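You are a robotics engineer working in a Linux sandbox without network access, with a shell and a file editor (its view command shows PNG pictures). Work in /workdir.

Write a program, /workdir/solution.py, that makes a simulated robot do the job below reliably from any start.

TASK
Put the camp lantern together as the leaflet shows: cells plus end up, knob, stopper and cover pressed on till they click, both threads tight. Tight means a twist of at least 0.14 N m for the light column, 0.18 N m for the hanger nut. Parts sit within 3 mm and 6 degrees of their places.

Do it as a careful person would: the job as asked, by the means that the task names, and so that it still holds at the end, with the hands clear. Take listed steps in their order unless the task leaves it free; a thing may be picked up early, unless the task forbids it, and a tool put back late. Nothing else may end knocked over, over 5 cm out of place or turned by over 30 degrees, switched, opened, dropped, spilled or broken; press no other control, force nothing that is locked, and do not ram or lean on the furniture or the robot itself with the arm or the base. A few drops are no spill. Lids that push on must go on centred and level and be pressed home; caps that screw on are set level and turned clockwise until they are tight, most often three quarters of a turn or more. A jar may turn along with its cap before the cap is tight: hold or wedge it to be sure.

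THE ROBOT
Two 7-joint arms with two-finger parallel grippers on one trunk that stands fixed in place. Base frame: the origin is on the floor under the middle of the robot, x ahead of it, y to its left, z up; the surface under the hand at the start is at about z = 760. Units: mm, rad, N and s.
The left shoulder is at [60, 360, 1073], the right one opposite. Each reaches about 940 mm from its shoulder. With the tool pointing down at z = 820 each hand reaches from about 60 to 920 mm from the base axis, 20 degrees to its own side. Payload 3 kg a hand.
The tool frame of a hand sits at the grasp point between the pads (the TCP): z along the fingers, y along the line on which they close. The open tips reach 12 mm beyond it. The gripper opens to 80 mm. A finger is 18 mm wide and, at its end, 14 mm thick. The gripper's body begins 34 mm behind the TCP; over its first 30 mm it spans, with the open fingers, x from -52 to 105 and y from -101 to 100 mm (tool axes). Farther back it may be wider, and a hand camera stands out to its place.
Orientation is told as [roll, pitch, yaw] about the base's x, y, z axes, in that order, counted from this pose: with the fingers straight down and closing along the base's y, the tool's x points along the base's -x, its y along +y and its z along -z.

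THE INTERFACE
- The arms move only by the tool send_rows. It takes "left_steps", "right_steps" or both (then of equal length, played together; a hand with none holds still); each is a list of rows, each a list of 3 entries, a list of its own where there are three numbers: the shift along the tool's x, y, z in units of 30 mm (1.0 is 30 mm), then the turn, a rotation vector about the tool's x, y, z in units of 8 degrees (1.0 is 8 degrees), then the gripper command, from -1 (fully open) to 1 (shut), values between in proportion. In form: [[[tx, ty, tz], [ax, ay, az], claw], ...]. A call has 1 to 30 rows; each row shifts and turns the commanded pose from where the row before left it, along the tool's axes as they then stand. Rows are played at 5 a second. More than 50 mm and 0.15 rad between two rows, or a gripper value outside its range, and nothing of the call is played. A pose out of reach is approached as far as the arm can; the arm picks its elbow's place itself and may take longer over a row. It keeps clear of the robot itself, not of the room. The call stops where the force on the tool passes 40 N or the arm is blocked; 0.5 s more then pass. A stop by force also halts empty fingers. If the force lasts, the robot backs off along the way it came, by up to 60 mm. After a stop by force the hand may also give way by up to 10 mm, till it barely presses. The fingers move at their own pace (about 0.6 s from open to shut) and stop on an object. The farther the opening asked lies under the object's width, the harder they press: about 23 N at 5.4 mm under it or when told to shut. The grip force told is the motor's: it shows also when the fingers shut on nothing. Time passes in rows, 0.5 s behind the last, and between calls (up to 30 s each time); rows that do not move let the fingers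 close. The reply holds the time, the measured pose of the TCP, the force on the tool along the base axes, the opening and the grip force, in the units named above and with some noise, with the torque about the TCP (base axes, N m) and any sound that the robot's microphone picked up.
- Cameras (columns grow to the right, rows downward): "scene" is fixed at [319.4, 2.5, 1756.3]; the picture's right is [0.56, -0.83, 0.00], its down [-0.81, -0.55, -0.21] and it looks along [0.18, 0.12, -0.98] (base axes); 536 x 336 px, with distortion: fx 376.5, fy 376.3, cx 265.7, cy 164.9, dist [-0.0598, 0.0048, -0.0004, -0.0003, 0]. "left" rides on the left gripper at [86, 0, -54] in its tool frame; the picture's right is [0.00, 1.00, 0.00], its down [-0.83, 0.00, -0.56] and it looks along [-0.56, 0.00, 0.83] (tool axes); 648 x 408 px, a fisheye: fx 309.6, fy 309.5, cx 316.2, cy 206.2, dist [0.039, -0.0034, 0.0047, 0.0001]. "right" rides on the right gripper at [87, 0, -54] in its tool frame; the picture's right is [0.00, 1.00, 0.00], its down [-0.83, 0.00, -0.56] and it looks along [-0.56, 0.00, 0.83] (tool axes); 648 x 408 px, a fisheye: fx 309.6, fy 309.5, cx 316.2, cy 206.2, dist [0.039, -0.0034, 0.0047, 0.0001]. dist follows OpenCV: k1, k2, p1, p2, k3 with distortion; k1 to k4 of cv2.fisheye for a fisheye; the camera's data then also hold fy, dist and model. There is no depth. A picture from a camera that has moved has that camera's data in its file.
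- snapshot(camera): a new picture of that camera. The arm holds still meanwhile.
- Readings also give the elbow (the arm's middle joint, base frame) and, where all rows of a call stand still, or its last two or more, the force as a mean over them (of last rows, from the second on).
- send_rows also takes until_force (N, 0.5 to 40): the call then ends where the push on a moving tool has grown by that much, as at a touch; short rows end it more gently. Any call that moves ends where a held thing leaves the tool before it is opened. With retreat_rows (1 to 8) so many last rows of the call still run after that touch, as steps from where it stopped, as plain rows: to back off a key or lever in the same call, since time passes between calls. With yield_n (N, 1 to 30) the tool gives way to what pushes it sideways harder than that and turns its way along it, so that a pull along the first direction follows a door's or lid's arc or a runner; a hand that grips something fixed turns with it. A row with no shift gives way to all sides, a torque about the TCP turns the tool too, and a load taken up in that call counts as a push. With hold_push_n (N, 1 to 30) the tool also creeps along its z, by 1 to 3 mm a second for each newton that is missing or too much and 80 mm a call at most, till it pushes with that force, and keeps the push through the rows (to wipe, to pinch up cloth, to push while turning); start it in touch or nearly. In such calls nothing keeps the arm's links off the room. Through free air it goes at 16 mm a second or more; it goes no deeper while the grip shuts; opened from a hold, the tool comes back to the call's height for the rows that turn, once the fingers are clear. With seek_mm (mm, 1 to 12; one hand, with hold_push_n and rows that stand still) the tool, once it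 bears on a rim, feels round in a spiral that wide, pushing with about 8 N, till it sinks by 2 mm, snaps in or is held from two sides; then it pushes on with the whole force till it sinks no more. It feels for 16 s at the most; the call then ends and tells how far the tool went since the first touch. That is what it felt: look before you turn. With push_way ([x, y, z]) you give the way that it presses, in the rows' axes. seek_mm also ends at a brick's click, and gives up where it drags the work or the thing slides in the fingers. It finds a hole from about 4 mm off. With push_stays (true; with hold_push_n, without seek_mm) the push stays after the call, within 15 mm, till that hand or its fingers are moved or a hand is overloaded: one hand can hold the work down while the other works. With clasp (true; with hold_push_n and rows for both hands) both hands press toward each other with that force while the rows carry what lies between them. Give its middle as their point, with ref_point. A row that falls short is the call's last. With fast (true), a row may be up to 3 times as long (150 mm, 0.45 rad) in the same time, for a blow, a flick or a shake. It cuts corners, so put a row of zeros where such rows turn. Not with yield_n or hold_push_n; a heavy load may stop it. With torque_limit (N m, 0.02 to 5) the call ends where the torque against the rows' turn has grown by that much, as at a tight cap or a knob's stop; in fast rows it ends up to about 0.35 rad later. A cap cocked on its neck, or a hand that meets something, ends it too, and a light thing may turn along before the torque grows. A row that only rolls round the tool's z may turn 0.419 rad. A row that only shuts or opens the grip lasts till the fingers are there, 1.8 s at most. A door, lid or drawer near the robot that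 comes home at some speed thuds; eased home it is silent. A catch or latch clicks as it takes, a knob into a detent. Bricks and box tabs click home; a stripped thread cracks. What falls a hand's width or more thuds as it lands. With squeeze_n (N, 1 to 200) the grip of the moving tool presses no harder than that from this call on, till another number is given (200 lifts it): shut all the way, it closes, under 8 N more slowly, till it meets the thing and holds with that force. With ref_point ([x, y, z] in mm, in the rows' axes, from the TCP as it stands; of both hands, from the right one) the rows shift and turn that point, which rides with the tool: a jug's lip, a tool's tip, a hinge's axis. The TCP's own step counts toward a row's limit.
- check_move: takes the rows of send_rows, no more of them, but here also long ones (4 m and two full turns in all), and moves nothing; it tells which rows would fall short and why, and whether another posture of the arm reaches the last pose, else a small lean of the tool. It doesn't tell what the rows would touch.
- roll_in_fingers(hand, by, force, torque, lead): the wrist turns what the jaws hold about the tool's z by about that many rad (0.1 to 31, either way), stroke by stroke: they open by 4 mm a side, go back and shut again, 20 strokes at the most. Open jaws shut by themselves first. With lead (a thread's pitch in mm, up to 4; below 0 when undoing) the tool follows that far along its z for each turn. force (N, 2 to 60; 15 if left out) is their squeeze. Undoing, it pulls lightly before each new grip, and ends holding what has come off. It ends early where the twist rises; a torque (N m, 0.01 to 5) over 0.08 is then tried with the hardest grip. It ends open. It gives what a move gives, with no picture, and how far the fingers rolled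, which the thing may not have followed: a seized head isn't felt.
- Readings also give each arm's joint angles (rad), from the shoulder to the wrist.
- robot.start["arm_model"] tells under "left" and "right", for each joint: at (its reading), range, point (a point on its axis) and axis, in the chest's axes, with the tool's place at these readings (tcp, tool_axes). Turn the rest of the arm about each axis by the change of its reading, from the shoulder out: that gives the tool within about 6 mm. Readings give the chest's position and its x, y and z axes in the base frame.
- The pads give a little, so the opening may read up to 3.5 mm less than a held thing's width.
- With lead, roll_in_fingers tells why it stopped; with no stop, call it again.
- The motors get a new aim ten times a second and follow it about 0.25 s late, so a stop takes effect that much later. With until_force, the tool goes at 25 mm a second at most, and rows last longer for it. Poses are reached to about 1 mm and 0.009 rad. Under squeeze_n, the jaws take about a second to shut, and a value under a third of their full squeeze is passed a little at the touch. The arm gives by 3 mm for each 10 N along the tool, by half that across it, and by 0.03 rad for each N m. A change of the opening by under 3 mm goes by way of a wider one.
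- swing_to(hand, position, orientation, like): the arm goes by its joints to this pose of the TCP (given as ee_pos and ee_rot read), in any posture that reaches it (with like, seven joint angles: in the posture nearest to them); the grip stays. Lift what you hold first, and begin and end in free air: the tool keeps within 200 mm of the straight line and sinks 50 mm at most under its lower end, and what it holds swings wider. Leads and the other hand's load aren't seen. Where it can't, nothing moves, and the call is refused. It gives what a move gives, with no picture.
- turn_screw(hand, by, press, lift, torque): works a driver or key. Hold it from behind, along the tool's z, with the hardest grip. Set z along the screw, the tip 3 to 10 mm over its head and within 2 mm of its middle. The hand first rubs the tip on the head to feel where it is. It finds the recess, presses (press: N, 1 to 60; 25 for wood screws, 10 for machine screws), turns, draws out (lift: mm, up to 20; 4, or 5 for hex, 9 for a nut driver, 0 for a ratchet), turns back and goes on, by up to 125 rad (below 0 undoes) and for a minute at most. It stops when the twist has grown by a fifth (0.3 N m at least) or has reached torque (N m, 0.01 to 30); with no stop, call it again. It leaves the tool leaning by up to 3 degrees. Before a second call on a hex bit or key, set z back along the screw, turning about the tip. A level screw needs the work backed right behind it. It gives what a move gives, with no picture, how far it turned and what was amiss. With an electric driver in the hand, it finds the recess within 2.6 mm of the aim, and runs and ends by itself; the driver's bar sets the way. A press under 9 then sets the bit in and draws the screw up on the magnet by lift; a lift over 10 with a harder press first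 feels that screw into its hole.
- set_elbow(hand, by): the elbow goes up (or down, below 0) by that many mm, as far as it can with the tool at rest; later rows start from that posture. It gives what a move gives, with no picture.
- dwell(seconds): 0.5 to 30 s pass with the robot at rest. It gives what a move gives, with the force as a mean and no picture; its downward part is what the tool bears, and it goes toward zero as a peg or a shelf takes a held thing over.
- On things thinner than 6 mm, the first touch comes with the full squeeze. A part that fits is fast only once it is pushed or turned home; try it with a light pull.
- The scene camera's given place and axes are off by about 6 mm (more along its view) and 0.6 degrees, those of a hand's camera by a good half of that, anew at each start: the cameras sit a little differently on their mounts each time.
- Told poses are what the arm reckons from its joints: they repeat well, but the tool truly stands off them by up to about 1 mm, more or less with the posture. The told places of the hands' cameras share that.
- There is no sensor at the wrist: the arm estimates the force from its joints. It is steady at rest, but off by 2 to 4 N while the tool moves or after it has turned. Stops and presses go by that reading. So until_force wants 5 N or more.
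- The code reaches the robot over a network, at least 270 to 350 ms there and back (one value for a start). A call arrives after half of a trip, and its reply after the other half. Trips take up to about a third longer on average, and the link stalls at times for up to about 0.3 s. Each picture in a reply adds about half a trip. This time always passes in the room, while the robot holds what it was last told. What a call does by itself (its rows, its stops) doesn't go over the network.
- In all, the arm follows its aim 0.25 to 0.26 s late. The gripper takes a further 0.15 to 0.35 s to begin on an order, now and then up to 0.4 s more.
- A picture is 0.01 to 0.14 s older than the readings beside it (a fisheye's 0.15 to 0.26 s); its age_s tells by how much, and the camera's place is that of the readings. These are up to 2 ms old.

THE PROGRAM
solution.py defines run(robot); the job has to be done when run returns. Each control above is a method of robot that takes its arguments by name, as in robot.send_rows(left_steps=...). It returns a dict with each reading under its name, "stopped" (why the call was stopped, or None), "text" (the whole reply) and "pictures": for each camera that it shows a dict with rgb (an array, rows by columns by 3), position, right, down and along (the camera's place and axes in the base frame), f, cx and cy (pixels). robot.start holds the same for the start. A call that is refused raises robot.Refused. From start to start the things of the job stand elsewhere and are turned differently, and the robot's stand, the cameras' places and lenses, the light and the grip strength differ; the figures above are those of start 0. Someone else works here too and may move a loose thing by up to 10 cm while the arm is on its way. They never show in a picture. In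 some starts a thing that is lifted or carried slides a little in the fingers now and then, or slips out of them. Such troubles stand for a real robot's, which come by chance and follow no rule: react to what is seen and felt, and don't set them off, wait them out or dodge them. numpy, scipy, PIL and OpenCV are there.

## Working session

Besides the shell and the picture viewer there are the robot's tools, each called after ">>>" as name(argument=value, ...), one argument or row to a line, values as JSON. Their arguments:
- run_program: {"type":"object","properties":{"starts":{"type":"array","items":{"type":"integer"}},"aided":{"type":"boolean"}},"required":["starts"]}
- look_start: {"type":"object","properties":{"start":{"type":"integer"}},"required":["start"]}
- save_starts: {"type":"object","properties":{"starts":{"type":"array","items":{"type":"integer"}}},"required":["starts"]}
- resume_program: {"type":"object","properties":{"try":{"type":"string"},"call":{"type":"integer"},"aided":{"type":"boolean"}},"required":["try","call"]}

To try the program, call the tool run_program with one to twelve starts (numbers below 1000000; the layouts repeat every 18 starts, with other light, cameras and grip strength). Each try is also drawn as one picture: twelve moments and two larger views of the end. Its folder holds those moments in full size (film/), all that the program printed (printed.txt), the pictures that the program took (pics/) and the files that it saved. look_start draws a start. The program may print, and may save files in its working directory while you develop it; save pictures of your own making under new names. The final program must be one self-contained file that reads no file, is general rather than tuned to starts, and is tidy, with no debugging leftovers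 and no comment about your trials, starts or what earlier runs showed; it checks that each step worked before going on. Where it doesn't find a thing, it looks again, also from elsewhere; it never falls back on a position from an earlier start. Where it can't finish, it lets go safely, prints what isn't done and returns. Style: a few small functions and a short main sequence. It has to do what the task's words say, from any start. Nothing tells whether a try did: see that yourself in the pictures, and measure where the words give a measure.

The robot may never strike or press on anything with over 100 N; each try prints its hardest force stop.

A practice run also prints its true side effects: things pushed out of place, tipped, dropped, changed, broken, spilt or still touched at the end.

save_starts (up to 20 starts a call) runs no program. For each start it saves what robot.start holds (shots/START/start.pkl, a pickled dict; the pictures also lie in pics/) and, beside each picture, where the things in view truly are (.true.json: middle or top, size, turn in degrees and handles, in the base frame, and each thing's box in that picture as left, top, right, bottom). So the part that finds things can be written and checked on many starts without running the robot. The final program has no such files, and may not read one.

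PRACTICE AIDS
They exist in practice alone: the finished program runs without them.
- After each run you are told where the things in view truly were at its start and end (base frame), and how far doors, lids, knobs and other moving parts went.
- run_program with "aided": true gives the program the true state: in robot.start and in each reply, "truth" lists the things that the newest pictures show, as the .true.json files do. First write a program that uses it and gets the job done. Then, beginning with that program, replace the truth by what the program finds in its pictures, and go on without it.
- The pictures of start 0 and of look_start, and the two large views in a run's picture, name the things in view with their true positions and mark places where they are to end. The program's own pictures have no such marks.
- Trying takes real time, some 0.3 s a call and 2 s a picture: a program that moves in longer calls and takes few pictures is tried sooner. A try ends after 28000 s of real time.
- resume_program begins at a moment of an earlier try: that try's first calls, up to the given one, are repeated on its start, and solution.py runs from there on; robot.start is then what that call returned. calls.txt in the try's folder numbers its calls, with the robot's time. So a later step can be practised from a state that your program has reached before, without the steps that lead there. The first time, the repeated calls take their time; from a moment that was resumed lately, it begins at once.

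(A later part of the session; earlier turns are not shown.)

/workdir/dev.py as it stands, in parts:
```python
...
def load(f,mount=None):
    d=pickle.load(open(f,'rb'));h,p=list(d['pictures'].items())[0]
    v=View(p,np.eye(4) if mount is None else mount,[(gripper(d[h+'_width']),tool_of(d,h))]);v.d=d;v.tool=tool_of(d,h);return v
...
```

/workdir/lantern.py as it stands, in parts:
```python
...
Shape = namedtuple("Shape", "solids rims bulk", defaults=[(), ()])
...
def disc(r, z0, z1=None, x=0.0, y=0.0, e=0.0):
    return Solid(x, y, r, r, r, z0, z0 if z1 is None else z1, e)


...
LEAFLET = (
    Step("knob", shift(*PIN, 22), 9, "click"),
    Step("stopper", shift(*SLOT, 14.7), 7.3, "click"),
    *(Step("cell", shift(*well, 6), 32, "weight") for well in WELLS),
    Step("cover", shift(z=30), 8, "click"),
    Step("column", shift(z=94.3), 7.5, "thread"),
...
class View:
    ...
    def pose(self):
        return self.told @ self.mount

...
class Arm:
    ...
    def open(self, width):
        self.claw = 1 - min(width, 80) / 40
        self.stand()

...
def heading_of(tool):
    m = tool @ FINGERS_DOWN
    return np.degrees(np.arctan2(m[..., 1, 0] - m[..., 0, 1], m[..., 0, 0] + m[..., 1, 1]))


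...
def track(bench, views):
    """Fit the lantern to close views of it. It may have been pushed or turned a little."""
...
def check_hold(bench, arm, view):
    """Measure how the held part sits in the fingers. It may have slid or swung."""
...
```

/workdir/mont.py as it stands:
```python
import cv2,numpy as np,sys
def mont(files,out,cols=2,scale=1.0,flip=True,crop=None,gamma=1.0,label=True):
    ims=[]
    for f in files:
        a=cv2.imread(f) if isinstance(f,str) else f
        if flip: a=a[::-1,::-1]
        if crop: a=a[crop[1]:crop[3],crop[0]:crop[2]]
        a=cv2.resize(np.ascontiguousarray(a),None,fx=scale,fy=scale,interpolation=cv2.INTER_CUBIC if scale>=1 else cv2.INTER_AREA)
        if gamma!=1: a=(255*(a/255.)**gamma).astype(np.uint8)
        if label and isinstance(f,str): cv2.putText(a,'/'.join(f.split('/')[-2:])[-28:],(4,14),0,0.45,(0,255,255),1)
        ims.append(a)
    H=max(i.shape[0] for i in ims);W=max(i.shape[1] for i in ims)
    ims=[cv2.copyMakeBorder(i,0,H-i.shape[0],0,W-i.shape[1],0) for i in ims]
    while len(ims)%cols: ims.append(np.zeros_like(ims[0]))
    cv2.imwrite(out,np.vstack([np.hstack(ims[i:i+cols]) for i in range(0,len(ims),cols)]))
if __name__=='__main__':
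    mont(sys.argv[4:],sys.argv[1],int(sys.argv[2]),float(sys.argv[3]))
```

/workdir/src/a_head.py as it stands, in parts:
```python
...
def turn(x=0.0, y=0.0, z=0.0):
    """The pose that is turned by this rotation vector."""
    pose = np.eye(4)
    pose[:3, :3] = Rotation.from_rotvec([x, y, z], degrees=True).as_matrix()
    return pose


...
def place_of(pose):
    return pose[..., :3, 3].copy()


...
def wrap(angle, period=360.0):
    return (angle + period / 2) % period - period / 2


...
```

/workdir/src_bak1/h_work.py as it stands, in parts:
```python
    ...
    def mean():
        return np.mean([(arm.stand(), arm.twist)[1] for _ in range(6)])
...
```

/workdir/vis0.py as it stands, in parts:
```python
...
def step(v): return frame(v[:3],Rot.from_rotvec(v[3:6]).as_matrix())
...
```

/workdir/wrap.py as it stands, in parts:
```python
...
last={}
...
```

```bash
cd /workdir; cat src/g_bench.py
```

```text
# ---------------------------------------------------------------- the bench

class Bench:
    """The arms, and what is known of the things before them."""

    def __init__(self, robot):
        self.sounds, self.working = [], None
        self.arms = [Arm(robot, side, self.sounds) for side in ("left", "right")]
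        self.ground, self.mat, self.racks = np.full(CELLS, MAT + 110, np.float32), None, None
        self.lantern, self.loose, self.done, self.slack = None, [], 0, False
        self.surveys, self.ghosts, self.grips = 0, [], {}

    @property
    def snapped(self):
        """Whether a catch has taken, to judge by the last sound."""
        return self.sounds[-1:] == ["snap"]

    @property
    def sprung(self):
        """Whether a catch has come open, to judge by the last sound."""
        return self.sounds[-1:] == ["pop"]

    def count_in(self, more):
        """Count one more part as put in, or one less."""
        self.done += more
        self.lantern.shape = lantern_shape(LEAFLET[:self.done])
        self.slack = more > 0 and LEAFLET[self.done - 1].hold == "thread"
        if more < 0 and LEAFLET[self.done].hold == "click":
            self.sounds.clear()

    def parts(self, but=None):
        return [part for part in (self.lantern, *self.loose) if part not in (None, but)]

    def relief(self, but=None):
        return Relief(self.ground, self.parts(but))


def fly(bench, arm, goal):
    """Go to a pose over the top of all that is on the way."""
    arm.unwind()
    points = hand_points(round(arm.width))
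    if arm.part:
        points = np.vstack([points, apply(arm.held, hull_of(arm.part.shape))])
    way = np.array([arm.pose] + arm.path(arm.pose, goal, 36))
    floor = way[:, 2, 3] + bench.relief(but=arm.part).rise(way, points, 18) + 25
    heights = np.maximum(way[:, 2, 3], ndimage.maximum_filter1d(floor, 3))
    way[:, 2, 3] = np.minimum(np.maximum.accumulate(heights), np.maximum.accumulate(heights[::-1])[::-1])
    arm.move(way[0], *way, way[-1], goal)


def travel(bench, arm, goal):
    """Go to a pose, with the other arm out of the way."""
    for other in bench.arms:
        if other is not arm and norm(place_of(other.pose) - place_of(other.rest)) > 20:
            fly(bench, other, other.rest)
    bench.working = arm
    fly(bench, arm, goal)


def peek(bench, arm, point, headings, pitch=0, distance=190, subject=None):
    """Look at a point from one of the headings, as nearly as reach and room allow."""
    options = list(product(enumerate(headings), (0, -12, -24, -36, 15)))
    poses = np.array([sight(point, heading, pitch + more, distance) for (_, heading), more in options])
    lifts = (bench.relief().rise(poses, hand_points(80), 18) + 25).clip(0)
    poses[:, 2, 3] += lifts
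    costs = arm.effort(poses) / 2 + lifts / 80 + [rank / 4 + abs(more) / 30 for (rank, _), more in options]
    for k, eye in enumerate(apply(poses, [CAMERA])[:, 0]) if subject else ():
        corners = apply(subject.pose, hull_of(subject.shape))[::3]
        costs[k] += 3 * np.any([screened(solids, apply(inv(pose), eye), apply(inv(pose), corners))
                                for solids, pose in screens_of(bench.parts(but=subject))], 0).mean()
    if not np.isfinite(costs.min()):
        return []
    arm.claw = -1.0
    travel(bench, arm, poses[costs.argmin()])
    return [arm.look()]


def calibrate(bench, arm, part, views):
    """Find how the camera sits on its mount, from views all round a large part."""
    point, close = apply(part.pose, part.shape.solids[0].z1 * UP), []
    for heading, pitch in ((100, 0), (35, 25), (-30, -5), (-100, 15)):
        heading = arm.easy_heading(point) + heading * arm.sign
        close += peek(bench, arm, point, (heading, heading - 20, heading + 20), pitch, 200)
    if len(close) < 3 or fit_mount(part.shape, part.pose, close + views).support < 0.6:
        arm.mount[:] = np.eye(4)
        raise Trouble(f"the {arm.side} camera could not be calibrated on the {part.name}")
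    arm.calibrated = True


def take_stock(bench, views, names):
    """Find the lantern and the loose parts of these kinds. True if none is missing."""
    scan, parts, complete = Scan(views), [], True
    for name in names:
        count = sum(step.name == name for step in LEAFLET[bench.done:]) + (name == "base")
        shape = lantern_shape(LEAFLET[:bench.done]) if name == "base" else SHAPES[name]
        last_seen = [part.pose for part in bench.parts() if part.name == name and part not in bench.ghosts]
        found = scan.find(name, shape, count, parts, "rod" in names and name != "base", last_seen) if count else []
        found.sort(key=lambda entry: 0.1 * sum(ghost.name == name and norm(ghost.middle - entry[1].middle) < 10
                                               for ghost in bench.ghosts) - entry[0])
        parts += [part for _, part in found[:count]]
        complete &= len(found) >= count
    for part in parts:
        part.pose = straightened(part.shape, part.pose)
    bench.lantern = next((part for part in parts if part.name == "base"), None)
    bench.loose = [part for part in parts if part is not bench.lantern]
    bench.mat = scan.mat
    if "rod" in names:
        slim = [part for part in parts if part.name in ("cell", "rod")]
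        bench.racks = grown(heights_of(slim), 12) > 0 if bench.racks is None else bench.racks
        bench.ground = scan.ground(parts)
    return complete


def sweep(bench, arm):
    """Views of an arm's half of the bench, each time from other places."""
    x, y, heading = ((0, 0, 0), (70, 40, 25), (-60, 70, -25), (40, -50, 0))[bench.surveys % 4]
    spots = [(690, 300), (690, 60), (460, 60), (460, 300)]
    return [view for ahead, aside in spots
            for view in peek(bench, arm, (ahead + x, 30 + arm.sign * (aside + y), MAT), (heading * arm.sign, 0), 12, 340)]


def survey(bench):
    """Look over the whole bench and find everything; look again from elsewhere while something is missing."""
    views = []
    for _ in range(3):
        for arm in sorted(bench.arms, key=lambda arm: arm is not bench.working):
            views += sweep(bench, arm)
        bench.surveys += 1
        if not all(arm.calibrated for arm in bench.arms):
            take_stock(bench, views, ("cover", "base", "roof"))
            for arm in bench.arms[::-1]:
                if not arm.calibrated and bench.parts():
                    part = min(bench.parts(), key=lambda part: norm(part.middle - [520, 300 * arm.sign, MAT]) + 400 * (part is bench.lantern))
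                    calibrate(bench, arm, part, [view for view in views if view.mount is arm.mount])
        if take_stock(bench, views, KINDS):
            break
    if not bench.lantern:
        raise Trouble("the lantern's base is not in sight")


def best_attitude(bench, part, views, screens):
    """From afar the stopper looks much the same whichever side is up: try all sides on the close views."""
    shape, spot = part.shape, shift(*part.middle[:2], MAT if bench.mat[cell_of(part.middle)] else TABLE)
    poses = [search(shape, spot @ pose, views, spot, grid(7.5, 7.5, 0, 0, 0, 0, pitch=1.5), screens)
             for upright in (True, False) for pose in attitudes(part.name, shape, upright)]
    poses.sort(key=lambda pose: -evidence(shape, pose, views, screens))
    poses = [locate(Part(part.name, shape, pose), views, screens, 3) for pose in [part.pose] + poses[:6]]
    return max(poses, key=lambda pose: evidence(shape, pose, views, screens))


def is_reversed(cell, views, screens):
    """Whether the views show a cell's ends the other way round than its pose. Only the minus end is purple."""
    vote = 0
    for view, (z, side) in product(views, ((0, -1), (height_of(cell.shape), 1))):
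        ring = apply(cell.pose, outline(disc(3.5, z), 2.0)[0] + z * UP)
        facing = side * cell.pose[:3, 2] @ unit(place_of(view.pose) - ring.mean(0))
        if facing > 0.3 and view.shows(ring, screens).all():
            red, green, blue = np.log(sample(view.rgb, view.project(ring)[None])[0] + 8).T
            vote += side * facing * np.sign(np.median((red + blue) / 2 - green) - 0.12)
    return vote > 0


def measure(bench, part, views):
    """Fit a loose part to close views of it."""
    shape, screens = part.shape, screens_of(bench.parts(but=part))
    pose = best_attitude(bench, part, views, screens) if part.name == "stopper" else locate(part, views, screens, 7.5)
    pose = straightened(shape, pose)
    spread = [3, 3, 3, 1, 1, 3] if lean_of(pose) > 0.5 else [3, 3, 0.25, 0.02, 0.02, 3]
    pose = refine(shape, pose, views, shift(*apply(pose, height_of(shape) / 2 * UP)), spread, screens).pose
    if evidence(shape, pose, views, screens) < 0.15:
        bench.ghosts.append(part)
        raise Trouble(f"the {part.name} is not where it was seen")
    period = KINDS[part.name].period
    spin = step_of(inv(part.pose) @ pose)[5]
    part.pose = pose @ turn(z=(wrap(spin, period) if period > 15 else 0) - spin)
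    if part.name == "cell" and is_reversed(part, views, screens):
        part.pose = part.pose @ shift(z=height_of(shape)) @ turn(x=180)


def track(bench, views):
    """Fit the lantern to close views of it. It may have been pushed or turned a little."""
    lantern, fits = bench.lantern, []
    screens = screens_of(part for part in bench.loose if part is not bench.working.part)
    for spin in (0, -8, 8, -16, 16, -24, -32, -40, -48, -56):
        pose = lantern.pose @ turn(z=spin)
        fits.append(refit(lantern.shape, pose, views, pose, [3, 3, 1, 0.02, 0.02, 3], screens, grid(7.5, 7.5, 3, 0, 0, 4.5, pitch=1.5)))
        if fits[-1].support > 0.6:
            break
    best = max(fits, key=lambda fit: fit.support)
    if best.support < 0.45:
        raise Trouble("the lantern is not where it was seen")
    lantern.pose = best.pose


def check_hold(bench, arm, view):
    """Measure how the held part sits in the fingers. It may have slid or swung."""
    part, pose = arm.part, arm.pose @ arm.held
    axes, across = arm.pose.copy(), arm.pose[:3, 1]
    axes[:3, 2] = unit(pose[:3, 2] - across * (across @ pose[:3, 2]))
    axes[:3, 0] = np.cross(across, axes[:3, 2])
    swing = np.ptp(hull_of(part.shape), axis=0).max() / 45
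    spin = 3 if part.name in ("cover", "roof") else 0.5
    fit = refit(part.shape, pose, [view], axes, [0.35, 0.3, 1, 0.3, swing, spin], screens_of(bench.parts(but=part)),
                grid(0, 0, 9, 0, 0, spin), grid(0, 0, 9, 0, 9, spin), grid(4, 0, 9, 0, 9, spin))
    arm.held = inv(arm.pose) @ fit.pose
    view.screens.append((part.shape.solids, fit.pose))
```

```bash
cd /workdir; cat src/h_work.py src/i_main.py; cat ex.py
```

```text
# ---------------------------------------------------------------- the work

THREAD_TRAVEL, STROKE = 4.2, 285
# How high a threaded part is held, the twist that counts as tight (N m), and a grip (N) that slips at well over that.
THREADS = {"column": (69, 0.14, 24), "nut": (19, 0.18, 27)}
# The parts by which the lantern can be pressed together.
PRESSERS = ("knob", "stopper", "cover", "globe", "roof")


def take(bench, plan):
    """Look at a part from two sides, grip it and lift it. False if the look shows that the plan must change."""
    arm, part, opening = plan.arm, plan.part, opening_for(plan.part.name)
    tool = part.pose @ plan.grip
    side = -np.sign(arm.roll(tool) or 1)
    views = peek(bench, arm, part.middle, heading_of(tool) + side * np.array([65, -65, 95, -95, 40, -40]), subject=part)
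    if not part.upright:
        views += peek(bench, arm, part.middle, bearing(part.pose[:2, 2]) + np.array([0, 180, 25, 205, -25, 155]), -20, subject=part)
    height = max(bench.relief().rise(tool, hand_points(width), 18) for width in (80, 10)) + 20
    travel(bench, arm, shift(z=height) @ tool)
    measure(bench, part, views + [arm.look()])
    tool, turned = part.pose @ plan.grip, norm(step_of(inv(tool) @ part.pose @ plan.grip)[3:])
    if turned > 20 or not np.isfinite(bench.relief(but=part).crowding(tool[None], opening)[0] + arm.effort(tool)):
        return False
    arm.claw = 1 - opening / 40
    arm.move(shift(z=height - 8) @ tool)
    arm.move(shift(z=height - 12) @ tool)
    if not arm.feel(tool, 9) and arm.pose[2, 3] > tool[2, 3] + 3:
        arm.failed.append(tool)
        raise Trouble(f"the hand met something on its way to the {part.name}")
    arm.part = part
    arm.shut()
    arm.held = nudge(step_of(inv(arm.pose) @ tool) * [1, 0, 1, 0, 1, 0]) @ inv(plan.grip)
    arm.rise(24, stride=8)
    return True


def offset(arm, seat):
    """Where the held part is, seen from its seat."""
    return place_of(inv(seat) @ arm.pose @ arm.held)


def line_up(arm, seat, height):
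    """Bring the held part to rest just so high over its seat."""
    for more in (2, 1, 0.5, 0):
        arm.move(seat @ shift(z=height + more) @ inv(arm.held), stride=10, settle=3)
        if norm(offset(arm, seat)[:2]) < 0.3:
            break


def enter(bench, arm, step, sight_in):
    """Lower the held part into its guide. If it lands on the rim, feel round for the way in."""
    depth = {"click": 0.5, "weight": -1.2, "thread": THREAD_TRAVEL + 0.2}[step.hold]

    def is_in():
        return offset(arm, seat)[2] < max(depth, 0) + 1.8 or step.hold == "click" and bench.snapped

    for _ in range(3):
        seat = sight_in()
        line_up(arm, seat, step.guide + 1.5)
        for force in (5, 8):
            arm.feel(seat @ shift(z=depth) @ inv(arm.held), force, stride=4)
            if is_in():
                return
        arm.stand(2, hold_push_n=6, seek_mm=4, push_way=(-arm.pose[2, :3]).tolist())
        if is_in():
            return
        arm.rise(step.guide + 5 - offset(arm, seat)[2], stride=8)
    arm.failed.append(seat @ inv(arm.held))
    raise Trouble(f"the {arm.part.name} does not go in")


def click(bench, arm):
    """Press till the catch is heard, if need be once more from higher up, then ease off to a light push."""
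    for count in range(14):
        if bench.snapped or (arm.push > 18 and count > 6):
            break
        arm.rise(9 if arm.push > 18 else -1.5, stride=5)
    arm.rise(0.3 * (arm.push - 3))
    return bench.snapped


def let_go(bench, arm, name):
    """Open the fingers, rise clear and look back."""
    arm.part = None
    arm.open(opening_for(name))
    clear = bench.relief().rise(arm.pose, hand_points(80), 18) + 30
    arm.move(shift(z=15) @ arm.pose, stride=8)
    arm.rise(max(clear, 70) - 15)
    arm.open(80)
    return arm.look()


def inspect(bench, arm, view):
    """How high over its seat the newest part is. If it is not there, it no longer counts as put in."""
    step, lantern, views = LEAFLET[bench.done - 1], bench.lantern, [view]
    shape, heights = SHAPES[step.name], np.outer(np.arange(-2, step.guide + 3, 0.5), [0, 0, 1, 0, 0, 0])
    for _ in range(2):
        track(bench, views)
        seat = lantern.pose @ step.seat
        screens = [(lantern_shape(LEAFLET[:bench.done - 1]).solids, lantern.pose), *screens_of(bench.loose)]
        pose = refit(shape, seat, views, seat, [0.5, 0.5, 2, 0.5, 0.5, 1], screens, heights).pose
        if evidence(shape, pose, views, screens) > 0.1:
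            return (inv(seat) @ pose)[2, 3]
        views += peek(bench, arm, place_of(seat), heading_of(arm.pose) + np.array([60, -60, 100, -100]))
    bench.count_in(-1)
    raise Trouble(f"the {step.name} is not in its place")


def fit(bench, plan, step):
    """Bring the held part to its seat, press it home if it clicks, let go and check it."""
    arm, part, lantern = plan.arm, plan.part, bench.lantern
    place, lift, views = inv(lantern.pose) @ plan.goal, lift_for(bench, step), []

    def sight_in():
        views.append(arm.look())
        check_hold(bench, arm, views[-1])
        track(bench, views[-2:])
        return lantern.pose @ place

    travel(bench, arm, hover_pose(part.name, plan.goal @ inv(arm.held), lift))
    seat = sight_in()
    arm.move(seat @ shift(z=lift) @ inv(arm.held), stride=25)
    arm.feel(seat @ shift(z=step.guide + 5) @ inv(arm.held), 9)
    if step.hold == "click":
        bench.sounds.clear()
    enter(bench, arm, step, sight_in)
    if step.hold == "click" and not click(bench, arm):
        bench.sounds.clear()
        raise Trouble(f"the {part.name} does not click")
    if step.name in PRESSERS and bench.sprung:
        click(bench, arm)
    bench.loose.remove(part)
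    bench.count_in(1)
    bench.grips[step.name] = arm, place @ plan.grip
    height = inspect(bench, arm, let_go(bench, arm, step.name))
    if height > 2.5 + THREAD_TRAVEL * bench.slack:
        print(f"The {part.name} is not home yet.")
        part.pose = lantern.pose @ place @ shift(z=height)
        bench.loose.append(part)
        bench.count_in(-1)


def revisit(bench, arm, name, grip):
    """Look at the lantern and bring the open fingers round one of its parts. `grip` is in the lantern's frame."""
    arm.claw = -1.0
    travel(bench, arm, shift(z=50) @ bench.lantern.pose @ grip)
    track(bench, [arm.look()])
    arm.open(opening_for(name))
    arm.held = inv(grip)
    if not arm.feel(shift(z=4) @ bench.lantern.pose @ grip, 9) and offset(arm, bench.lantern.pose)[2] > 7:
        raise Trouble(f"the hand met something on its way to the {name}")
    line_up(arm, bench.lantern.pose, -1)


def press_home(bench):
    """Press a catch that has sprung open till it clicks again."""
    name = [step.name for step in LEAFLET[:bench.done] if step.name in PRESSERS][-1]
    arm, grip = bench.grips[name]
    revisit(bench, arm, name, grip)
    arm.shut(5)
    arm.shut()
    clicked = click(bench, arm)
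    track(bench, [let_go(bench, arm, name)])
    if not clicked:
        raise Trouble(f"the catch under the {name} does not click")


def mean_twist(arm):
    """The mean twist on the wrist toward the end of a slow clockwise turn."""
    arm.spin(35, pace=4)
    return np.mean([(arm.spin(2.5), arm.twist)[1] for _ in range(12)])


def screw(bench):
    """Run the newest part down its thread with a grip so light that it slips at the end, then twist it tight, slowly.
    The wrist's own drag is measured over the same turn with open fingers."""
    step = LEAFLET[bench.done - 1]
    (height, needed, force), (arm, grip) = THREADS[step.name], bench.grips[step.name]
    revisit(bench, arm, step.name, step.seat @ shift(z=height) @ turn(z=heading_of(grip)) @ FINGERS_DOWN)

    def reach_back(wrist):
        arm.open(opening_for(step.name))
        arm.spin(arm.wrist - wrist)

    for strokes in (4, 0, 3):
        for _ in range(strokes):
            reach_back(145)
            arm.shut(4.5)
            arm.spin(STROKE)
        reach_back(95)
        idle = mean_twist(arm)
        reach_back(95)
        arm.shut(4.5)
        arm.shut(force)
        arm.rise(-1.2)
        if tight := mean_twist(arm) - idle > 0.75 * needed:
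            break
    if inspect(bench, arm, let_go(bench, arm, step.name)) > 2.5 + 3 * bench.sprung or not tight:
        raise Trouble(f"the {step.name} is not tight")
    bench.slack = False


def set_down(bench, arm, goal):
    """Set the held part down at a pose on the bench."""
    part = arm.part
    travel(bench, arm, shift(z=45) @ goal @ inv(arm.held))
    check_hold(bench, arm, arm.look())
    arm.move(shift(z=20) @ goal @ inv(arm.held), stride=15)
    arm.feel(shift(z=-4) @ goal @ inv(arm.held), 5, stride=3)
    part.pose = straightened(part.shape, arm.pose @ arm.held)
    return let_go(bench, arm, part.name)


def draw_base(bench, drag):
    """Set a fingertip into a well of the base and draw that to a better place."""
    arm, base = drag.arm, bench.lantern
    views = peek(bench, arm, base.middle, arm.easy_heading(base.middle) + np.array([0, 30, -30]), -12, 220)
    travel(bench, arm, shift(z=70) @ base.pose @ drag.hook)
    views.append(arm.look())
    base.pose = locate(base, views, screens_of(bench.loose), 7.5)
    track(bench, views)
    arm.held = inv(drag.hook)
    arm.move(shift(z=14) @ base.pose @ drag.hook, stride=25)
    line_up(arm, base.pose, 7)
    arm.feel(shift(z=-3) @ base.pose @ drag.hook, 5, stride=2)
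    start = shift(z=0.7) @ arm.pose
    if offset(arm, base.pose)[2] < 2:
        arm.feel(shift(*drag.move) @ start, 12)
    base.pose = dragged(base.pose, drag.well, place_of(arm.pose - start) * [1, 1, 0])[-1]
    arm.rise(80)
    track(bench, [arm.look()])


# ---------------------------------------------------------------- the job

def left_to_do(bench):
    return ([f"tighten the {LEAFLET[bench.done - 1].name}"] * bench.slack + ["press the catch home"] * bench.sprung
            + [f"put in the {step.name}" for step in LEAFLET[bench.done:]])


def advance(bench):
    """Make one move toward the finished lantern. Round the bare column, the cover is pressed home with the globe."""
    if bench.slack:
        return screw(bench)
    if bench.sprung and LEAFLET[bench.done - 1].name != "column":
        return press_home(bench)
    step = LEAFLET[bench.done]
    plan = next_move(bench, step)
    if not take(bench, plan):
        return
    if norm(place_of(plan.goal - bench.lantern.pose @ step.seat)) < 1:
        fit(bench, plan, step)
    else:
        measure(bench, plan.part, [set_down(bench, plan.arm, plan.goal)])


def put_away(bench, arm):
    """Set the held part down where it came from, or else on a free spot."""
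    part = arm.part
    spots = free_spots(bench, part, [place_of(bench.lantern.pose)])
    goals = np.array([part.pose] + [shift(*spot) @ turn(z=spin) for spot in spots for spin in range(0, 360, 45)])
    tools = goals @ inv(arm.held)
    costs = arm.effort(tools) + bench.relief(but=part).crowding(tools, opening_for(part.name))
    costs[0] = 50 if bench.racks[cell_of(part.middle)] or part.pose[2, 3] > MAT + 20 else 0
    set_down(bench, arm, goals[costs.argmin()])


def back_off(bench):
    """Put away what a hand holds, and lift both hands clear."""
    for arm in bench.arms:
        with suppress(Trouble):
            if arm.part:
                put_away(bench, arm)
        with suppress(Trouble):
            if arm.part:
                arm.feel(shift(z=-300) @ arm.pose, 6)
            arm.part = None
            arm.open(arm.width + 8)
            fly(bench, arm, arm.rest)


def run(robot):
    bench, troubles, known = Bench(robot), [], False
    for _ in range(4 * len(LEAFLET)):
        try:
            if not known:
                survey(bench)
                known = True
                if bench.done == 0 and len(troubles) < 3 and (plan := plan_drawing(bench)).arm:
                    draw_base(bench, plan)
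            advance(bench)
        except Trouble as trouble:
            print(f"Trouble: {trouble}.")
            troubles, known = troubles + [(bench.done, str(trouble))], False
            back_off(bench)
            if len(troubles) > 11 or troubles.count(troubles[-1]) > 3:
                break
        if not left_to_do(bench):
            break
    back_off(bench)
    print("Not done: " + ", ".join(left_to_do(bench)) if left_to_do(bench) else "The lantern is put together.")
"""experiment helpers for resumed runs"""
import sys,pickle,os,fcntl; sys.path.insert(0,'/workdir')
import wrap
from wrap import *
import lantern as L
def seed(path,robot):
    b=pickle.load(open('/workdir/'+path,'rb'))[0];spy=Spy(robot)
    for a in b.arms: a.robot=spy;a.note(robot.start)
    S['last']=robot.start;S['t']=robot.start['time']
    return b,spy
def job():
    with open('/workdir/queue.txt','r+') as f:
        fcntl.flock(f,fcntl.LOCK_EX);l=f.read().split('\n');f.seek(0);f.truncate();f.write('\n'.join(l[1:]))
    print('JOB',l[0]);return l[0].split()
def st(a,tag,ref=None):
    x=S['last'];p=place_of(a.pose) if ref is None else place_of(a.pose)-ref
    log(tag,p,'h%.0f'%heading_of(a.pose),'l%.1f'%lean_of(a.pose@FINGERS_DOWN),'F',np.array(x[a.side+'_ft_force']),'T',x[a.side+'_ft_torque'],'w',a.width,'N',x[a.side+'_finger_force'],(x['stopped'] or '')[:70])
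def tr(spy,cam,*names):
    log('     ',[(t['name'][-6:],t['centre'],t['yaw'],t['tilt']) for t in spy.snapshot(camera=cam)['truth'] if any(n in t['name'] for n in names)])
```

```bash
cd /workdir; nproc; cat t12.py; echo ------; cat solution.py; echo -----; head -60 runs/049_start53/printed.txt | cut -c1-220
```

```text
2
from dev import *
import wrap
b,rec=pickle.load(open('runs/049_start53/pecks.pkl','rb'))
ims=[]
for k in (1,4,17):
    v,held,P,p0,p1,m=rec[k];T=v.screens[0][1]@held;v.screens=v.screens[:1]
    c=v.project(place_of(T)[None])[0]
    ims.append(overlay(v,[(SHAPES['rod'],T),(b.lantern.shape,P)],zoom=12,size=44,centre=c))
for k in (1,4,17):
    v,held,P,p0,p1,m=rec[k];T=v.screens[0][1]@held
    c=v.project(apply(T,(0,0,85))[None])[0]
    ims.append(overlay(v,[(SHAPES['rod'],T)],zoom=8,size=66,centre=c))
mont(ims,'v/a.png',3)
------
import sys; sys.path.insert(0,'/workdir')
from ex import *
np.set_printoptions(suppress=True,precision=2,linewidth=200)
def run(robot):
    b,spy=seed('runs/035_start53/d0591_hold_rod.pkl',robot)
    a=b.arms[1];a.claw=1;wrap.log=lambda *a:None
    step=LEAFLET[b.done];rng=np.random.default_rng(1);rec=[]
    a.rise(4)
    for k in range(26):
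        v=a.look();L.check_hold(b,a,v);L.track(b,[v]);seat=b.lantern.pose@step.seat
        seat=shift(*place_of(seat))@turn(z=heading_of(a.pose))@FINGERS_DOWN@turn(y=180)
        R=inv(seat)@a.pose@a.held;seat=seat@turn(z=bearing(R[:2,0]))
        E=lambda:(turn(z=-heading_of(a.pose))[:3,:3]@place_of(a.pose@a.held-seat))
        d=rng.uniform(-1.1,1.1,2)*(k>0) if k else np.array([0,2.5])
        L.line_up(a,shift(*d)@seat,13.2);e0=E();p0=a.pose.copy()
        free=a.feel(shift(z=-4.5)@a.pose,5,stride=3)
        e1=E();a.move(shift(z=-0.7)@a.pose,settle=3);e2=E()
        rec.append((v,a.held.copy(),b.lantern.pose.copy(),p0,a.pose.copy(),a.mount.copy()))
        print(k,'L',place_of(b.lantern.pose),'tip',place_of(a.held),'from',e0,'land',e1,'pressed',e2,'%.1f'%a.push,'HIT' if e2[2]<10 else '')
        if k==0:
            a.mount[:]=a.mount@shift(z=(12-e2[2])/0.83);print('mount',step_of(a.mount))
        a.rise(18-e2[2],stride=6)
    pickle.dump((b,rec),open('pecks.pkl','wb'))
-----
[3 1080s]   hold rod tip moved [-0.    0.36  0.14] turn [-0.08 -0.02 -0.01] sup 0.83 w 9.1 
[3 1080s]   track [676.9  72.2 767.8] y-77.2 l0.0 moved [-0.21  0.28  0.63 -0.01 -0.    0.06] sup 0.68 
[4 1083s]   lined [ 0.02  0.19 14.97]
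[5 1084s]   feel 5 free short [-0.2 -0.1  0.6] F [-0.1  0.2  1.3]
0 L [676.86  72.15 767.79] tip [-1.57  0.77 77.92] from [-1.14  2.09 14.97] land [-1.26  1.9  11.07] pressed [-1.17  2.11 11.07] 3.4 
mount [ 1.35  3.64  5.95 -0.31  0.19 -0.21]
[9 1088s]   hold rod tip moved [-0.42  0.24  0.18] turn [-0.01 -0.32 -0.01] sup 0.83 w 9.1 
[9 1088s]   track [677.4  72.  767. ] y-77.3 l0.0 moved [ 0.28  0.49 -0.74 -0.   -0.   -0.05] sup 0.69 
[13 1096s]   lined [ 0.24 -0.38 13.61]
[14 1097s]   feel 5 TOUCH short [-0.1  0.2  2.5] F [0.1 0.4 0.9]
1 L [677.4   71.99 767.05] tip [-1.99  1.   78.1 ] from [-0.89  0.62 13.61] land [-1.08  0.73 11.61] pressed [-1.    0.78 11.61] 3.2 
[18 1101s]   hold rod tip moved [-0.11 -0.23  0.11] turn [ 0.15 -0.08  0.  ] sup 0.84 w 9.1 
[18 1101s]   track [677.4  71.9 767.2] y-77.3 l0.0 moved [ 0.08 -0.05  0.14 -0.   -0.   -0.03] sup 0.70 
[22 1109s]   lined [-0.58 -0.41 13.26]
[23 1110s]   feel 5 TOUCH short [0.3 0.3 2.6] F [0.1 0.6 0.7]
2 L [677.37  71.9  767.19] tip [-2.09  0.77 78.21] from [-1.6   1.   13.26] land [-1.5   1.41 11.36] pressed [-1.5   1.57 11.27] 3.3 
[27 1114s]   hold rod tip moved [0.06 0.05 0.01] turn [ 0.    0.04 -0.  ] sup 0.86 w 9.1 
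[27 1114s]   track [677.5  71.9 767.2] y-77.3 l0.0 moved [ 0.01  0.13 -0.01 -0.   -0.    0.04] sup 0.70 
[30 1120s]   lined [ 0.15 -0.16 14.06]
[31 1121s]   feel 5 free short [ 0.  -0.1  1.9] F [-0.4 -0.7  3.4]
3 L [677.5   71.92 767.18] tip [-2.03  0.82 78.22] from [-0.42 -0.51 14.06] land [-0.37 -0.6  11.46] pressed [-0.5  -0.46 11.46] 5.1 
[35 1125s]   hold rod tip moved [ 0.07 -0.32  0.13] turn [0.12 0.04 0.01] sup 0.84 w 9.1 
[35 1125s]   track [677.3  71.9 767.1] y-77.3 l0.0 moved [-0.07 -0.2  -0.13 -0.   -0.   -0.  ] sup 0.70 
[39 1132s]   lined [-0.15 -0.19 13.56]
[40 1134s]   feel 5 free short [ 0.5 -0.1  0.9] F [ 0.1 -0.5  3.4]
4 L [677.29  71.95 767.05] tip [-1.96  0.5  78.35] from [ 0.53  0.36 13.56] land [1.   0.55 9.96] pressed [0.89 0.36 8.46] 0.7 HIT
[44 1138s]   hold rod tip moved [0.04 0.04 0.07] turn [-0.02  0.02 -0.  ] sup 0.85 w 9.1 
[44 1138s]   track [677.3  71.7 767. ] y-77.3 l0.0 moved [ 0.24 -0.03 -0.   -0.   -0.    0.  ] sup 0.69 
[48 1145s]   lined [-0.54  0.1  13.19]
[49 1147s]   feel 5 free short [0.  0.2 1.6] F [0.  0.9 2.2]
5 L [677.31  71.7  767.05] tip [-1.92  0.54 78.42] from [ 0.75 -0.28 13.19] land [ 0.56 -0.04 10.29] pressed [0.67 0.02 8.09] 0.4 HIT
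[53 1151s]   hold rod tip moved [-0.23  0.69 -0.27] turn [-0.24 -0.15 -0.02] sup 0.87 w 9.1 
[53 1151s]   track [677.4  72.  767.3] y-77.3 l0.0 moved [-0.31  0.14  0.21 -0.01  0.   -0.  ] sup 0.70 
[57 1158s]   lined [-0.74 -0.33 12.94]
[58 1160s]   feel 5 free short [ 0.5 -0.6  1.7] F [-0.4 -1.1  3.7]
6 L [677.39  72.03 767.26] tip [-2.16  1.23 78.15] from [ 0.1   1.11 12.94] land [ 0.92  0.71 10.14] pressed [0.42 0.75 8.24] -0.4 HIT
[62 1164s]   hold rod tip moved [-0.54 -0.47  0.42] turn [ 0.24 -0.41  0.01] sup 0.86 w 9.1 
[62 1164s]   track [677.3  71.9 767.1] y-77.3 l0.0 moved [ 0.11 -0.1  -0.12 -0.   -0.   -0.04] sup 0.71 
[65 1169s]   lined [ 0.19  0.17 13.51]
[66 1171s]   feel 5 free short [ 0.2 -0.5  1.2] F [ 1.9 -0.5  2.5]
7 L [677.32  71.9  767.14] tip [-2.7   0.76 78.58] from [-0.49  0.15 13.51] land [ 0.5   0.07 10.22] pressed [-0.16 -0.36  8.02] 0.7 HIT
[70 1175s]   hold rod tip moved [-0.9   0.18  0.09] turn [-0.06 -0.64 -0.01] sup 0.86 w 9.1 
[70 1175s]   track [677.3  71.9 767. ] y-77.3 l0.0 moved [-0.04  0.01 -0.18 -0.   -0.    0.03] sup 0.71 
[71 1177s]   lined [ 0.19 -0.08 15.37]
[72 1178s]   feel 5 free short [0.  0.3 0.5] F [0.  0.4 0.5]
8 L [677.32  71.95 766.96] tip [-3.6   0.94 78.67] from [-0.39 -0.51 15.37] land [-0.55 -0.25 11.37] pressed [-0.46 -0.2  11.27] 2.8 
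[76 1182s]   hold rod tip moved [-0.09  0.   -0.06] turn [ 0.01 -0.05  0.  ] sup 0.86 w 9.1 
[76 1182s]   track [677.4  71.9 766.8] y-77.3 l0.0 moved [ 0.07  0.08 -0.18 -0.   -0.   -0.  ] sup 0.69 
[77 1185s]   lined [-0.17  0.11 15.9 ]
[78 1186s]   feel 5 free short [ 0.  -0.3  0.1] F [-0.1 -0.1  2.2]
9 L [677.42  71.9  766.78] tip [-3.69  0.94 78.61] from [-0.46 -0.44 15.9 ] land [-0.3  -0.69 11.5 ] pressed [-0.22 -0.64 11.5 ] 3.8 
[82 1190s]   hold rod tip moved [ 0.04 -0.28  0.29] turn [0.1  0.03 0.01] sup 0.87 w 9.1 
[82 1190s]   track [677.4  71.9 766.8] y-77.3 l0.1 moved [ 0.   -0.01 -0.03 -0.   -0.    0.01] sup 0.70 
[86 1198s]   lined [ 0.18  0.28 13.43]
[87 1199s]   feel 5 TOUCH short [-0.1  0.2  2.3] F [-0.2  0.1  0.8]
10 L [677.41  71.89 766.76] tip [-3.65  0.67 78.9 ] from [ 0.01 -0.97 13.43] land [-0.18 -0.85 11.23] pressed [-0.18 -0.85 11.13] 3.0 
[91 1203s]   hold rod tip moved [ 0.07  0.06 -0.21] turn [-0.04  0.07 -0.  ] sup 0.86 w 9.1 
[91 1203s]   track [677.2  72.  766.7] y-77.2 l0.1 moved [-0.18 -0.19 -0.03 -0.   -0.    0.02] sup 0.69 
[92 1206s]   lined [-0.11 -0.25 15.58]
[93 1207s]   feel 5 free short [ 0.  -0.5 -0.3] F [ 0.8 -0.3  1.3]
```

```bash
cd /workdir; cat > t14.py <<'EOF'
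from dev import *
import wrap, lantern as L, copy
wrap.log=lambda *a:None
np.set_printoptions(suppress=True,precision=2,linewidth=200)
models={'old':Shape((disc(5,0,85,e=0.5),)),'e1.6':Shape((disc(5,0,85,e=1.6),)),'two':Shape((disc(5,1.15,83.85),disc(3.85,0,85)))}
for fixmount in (0,1):
  for mname,shape in models.items():
    b,rec=pickle.load(open('runs/049_start53/pecks.pkl','rb'))
    a=b.arms[1];a.part.shape=shape;step=LEAFLET[b.done]
    m0=rec[0][5].copy(); m1=rec[1][5].copy()
    rows=[]
    for k,(v,held,P,p0,p1,m) in enumerate(rec):
        v.mount=(m1 if fixmount else m0).copy(); a.pose=v.screens[0][1]; a.held=held.copy(); v.screens=v.screens[:1]
        b.lantern.pose=P.copy()
        for _ in range(3):
            v.screens=v.screens[:1]; L.check_hold(b,a,v); sup=wrap.last['fit'].support
        L.track(b,[v]); seat=b.lantern.pose@step.seat
        e=turn(z=-heading_of(p1))[:3,:3]@place_of(p1@a.held-seat); e0=turn(z=-heading_of(p1))[:3,:3]@place_of(p0@a.held-seat)
        rows.append(np.r_[e0[:2],e,sup])
    rows=np.array(rows)
    flat=np.median(rows[rows[:,4]>np.percentile(rows[:,4],55),4])
    dip=flat-rows[:,4]
    w=dip>0.6
    print(fixmount,mname,'flat %.2f'%flat,'sup %.2f'%rows[:,5].mean(),'centre of dips',rows[w,2:4].mean(0),'n',w.sum(),'start',rows[w,:2].mean(0))
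    if fixmount and mname!='e1.6': print(np.c_[rows[:,:4],dip])
EOF
python t14.py
```

```text
0 old flat 11.22 sup 0.85 centre of dips [0.79 0.18] n 12 start [0.5  0.24]
0 e1.6 flat 11.19 sup 0.85 centre of dips [0.3  0.21] n 12 start [-0.    0.27]
0 two flat 12.28 sup 0.85 centre of dips [-0.19  0.1 ] n 11 start [-0.48  0.16]
1 old flat 11.44 sup 0.86 centre of dips [0.65 0.13] n 11 start [0.34 0.18]
[[-1.26  2.04 -1.29  2.06  0.21]
 [-0.69  0.54 -0.8   0.71  0.19]
 [-1.58  0.94 -1.49  1.51  0.19]
 [-0.42 -0.53 -0.49 -0.47  0.01]
 [ 0.51  0.33  0.87  0.32  2.97]
 [ 0.75 -0.27  0.67  0.03  3.35]
 [ 0.11  1.12  0.43  0.77  3.23]
 [-0.45  0.07 -0.12 -0.44  3.48]
 [-0.36 -0.49 -0.43 -0.18  0.17]
 [-0.44 -0.46 -0.19 -0.66 -0.03]
 [ 0.03 -0.98 -0.16 -0.87  0.35]
 [ 0.47  0.03  0.88 -0.01  0.95]
 [-0.74  0.73 -1.03  0.23  0.06]
 [ 0.46  0.75  0.64  0.52  0.59]
 [ 0.56 -0.84  0.6  -0.23  0.96]
 [-1.35  0.35 -1.56  0.69 -0.11]
 [ 0.48 -0.55  0.7  -0.12  1.1 ]
 [ 0.01  0.08  0.25 -0.12  2.96]
 [-0.1   0.9  -0.18  0.85 -0.31]
 [-0.62 -0.79 -0.22 -0.3  -0.08]
 [ 0.61 -1.11  0.55 -1.03 -0.01]
 [ 0.61  0.78  1.1   0.69  1.  ]
 [ 0.22  0.17  0.9  -0.34  3.92]
 [ 0.46  1.04  0.83  0.93  1.48]
 [-0.55  0.08 -0.23  0.26 -0.16]
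 [-0.86  0.43 -0.88  0.65  0.03]]
1 e1.6 flat 11.41 sup 0.85 centre of dips [0.16 0.17] n 11 start [-0.15  0.21]
1 two flat 12.33 sup 0.86 centre of dips [-0.42  0.12] n 11 start [-0.73  0.17]
[[-2.32  2.02 -2.35  2.03  0.24]
 [-1.75  0.54 -1.85  0.71  0.14]
 [-2.63  0.94 -2.53  1.5   0.2 ]
 [-1.47 -0.56 -1.54 -0.51  0.  ]
 [-0.58  0.3  -0.22  0.29  2.93]
 [-0.33 -0.3  -0.41  0.01  3.3 ]
 [-0.92  1.11 -0.6   0.75  3.25]
 [-1.52  0.07 -1.2  -0.44  3.37]
 [-1.46 -0.49 -1.53 -0.18  0.06]
 [-1.52 -0.45 -1.28 -0.65 -0.07]
 [-1.06 -1.   -1.26 -0.88  0.28]
 [-0.62  0.04 -0.22 -0.01  0.77]
 [-1.81  0.68 -2.1   0.18  0.  ]
 [-0.6   0.7  -0.43  0.48  0.51]
 [-0.52 -0.86 -0.49 -0.26  0.81]
 [-2.4   0.36 -2.61  0.7  -0.16]
 [-0.58 -0.55 -0.36 -0.12  1.04]
 [-1.08  0.09 -0.83 -0.11  2.84]
 [-1.18  0.87 -1.26  0.82 -0.37]
 [-1.68 -0.81 -1.28 -0.32 -0.19]
 [-0.45 -1.1  -0.5  -1.02 -0.  ]
 [-0.44  0.74  0.05  0.65  1.  ]
 [-0.82  0.16 -0.13 -0.36  3.9 ]
 [-0.62  1.03 -0.24  0.92  1.35]
 [-1.56  0.05 -1.24  0.23 -0.14]
 [-1.88  0.41 -1.9   0.63  0.01]]
```

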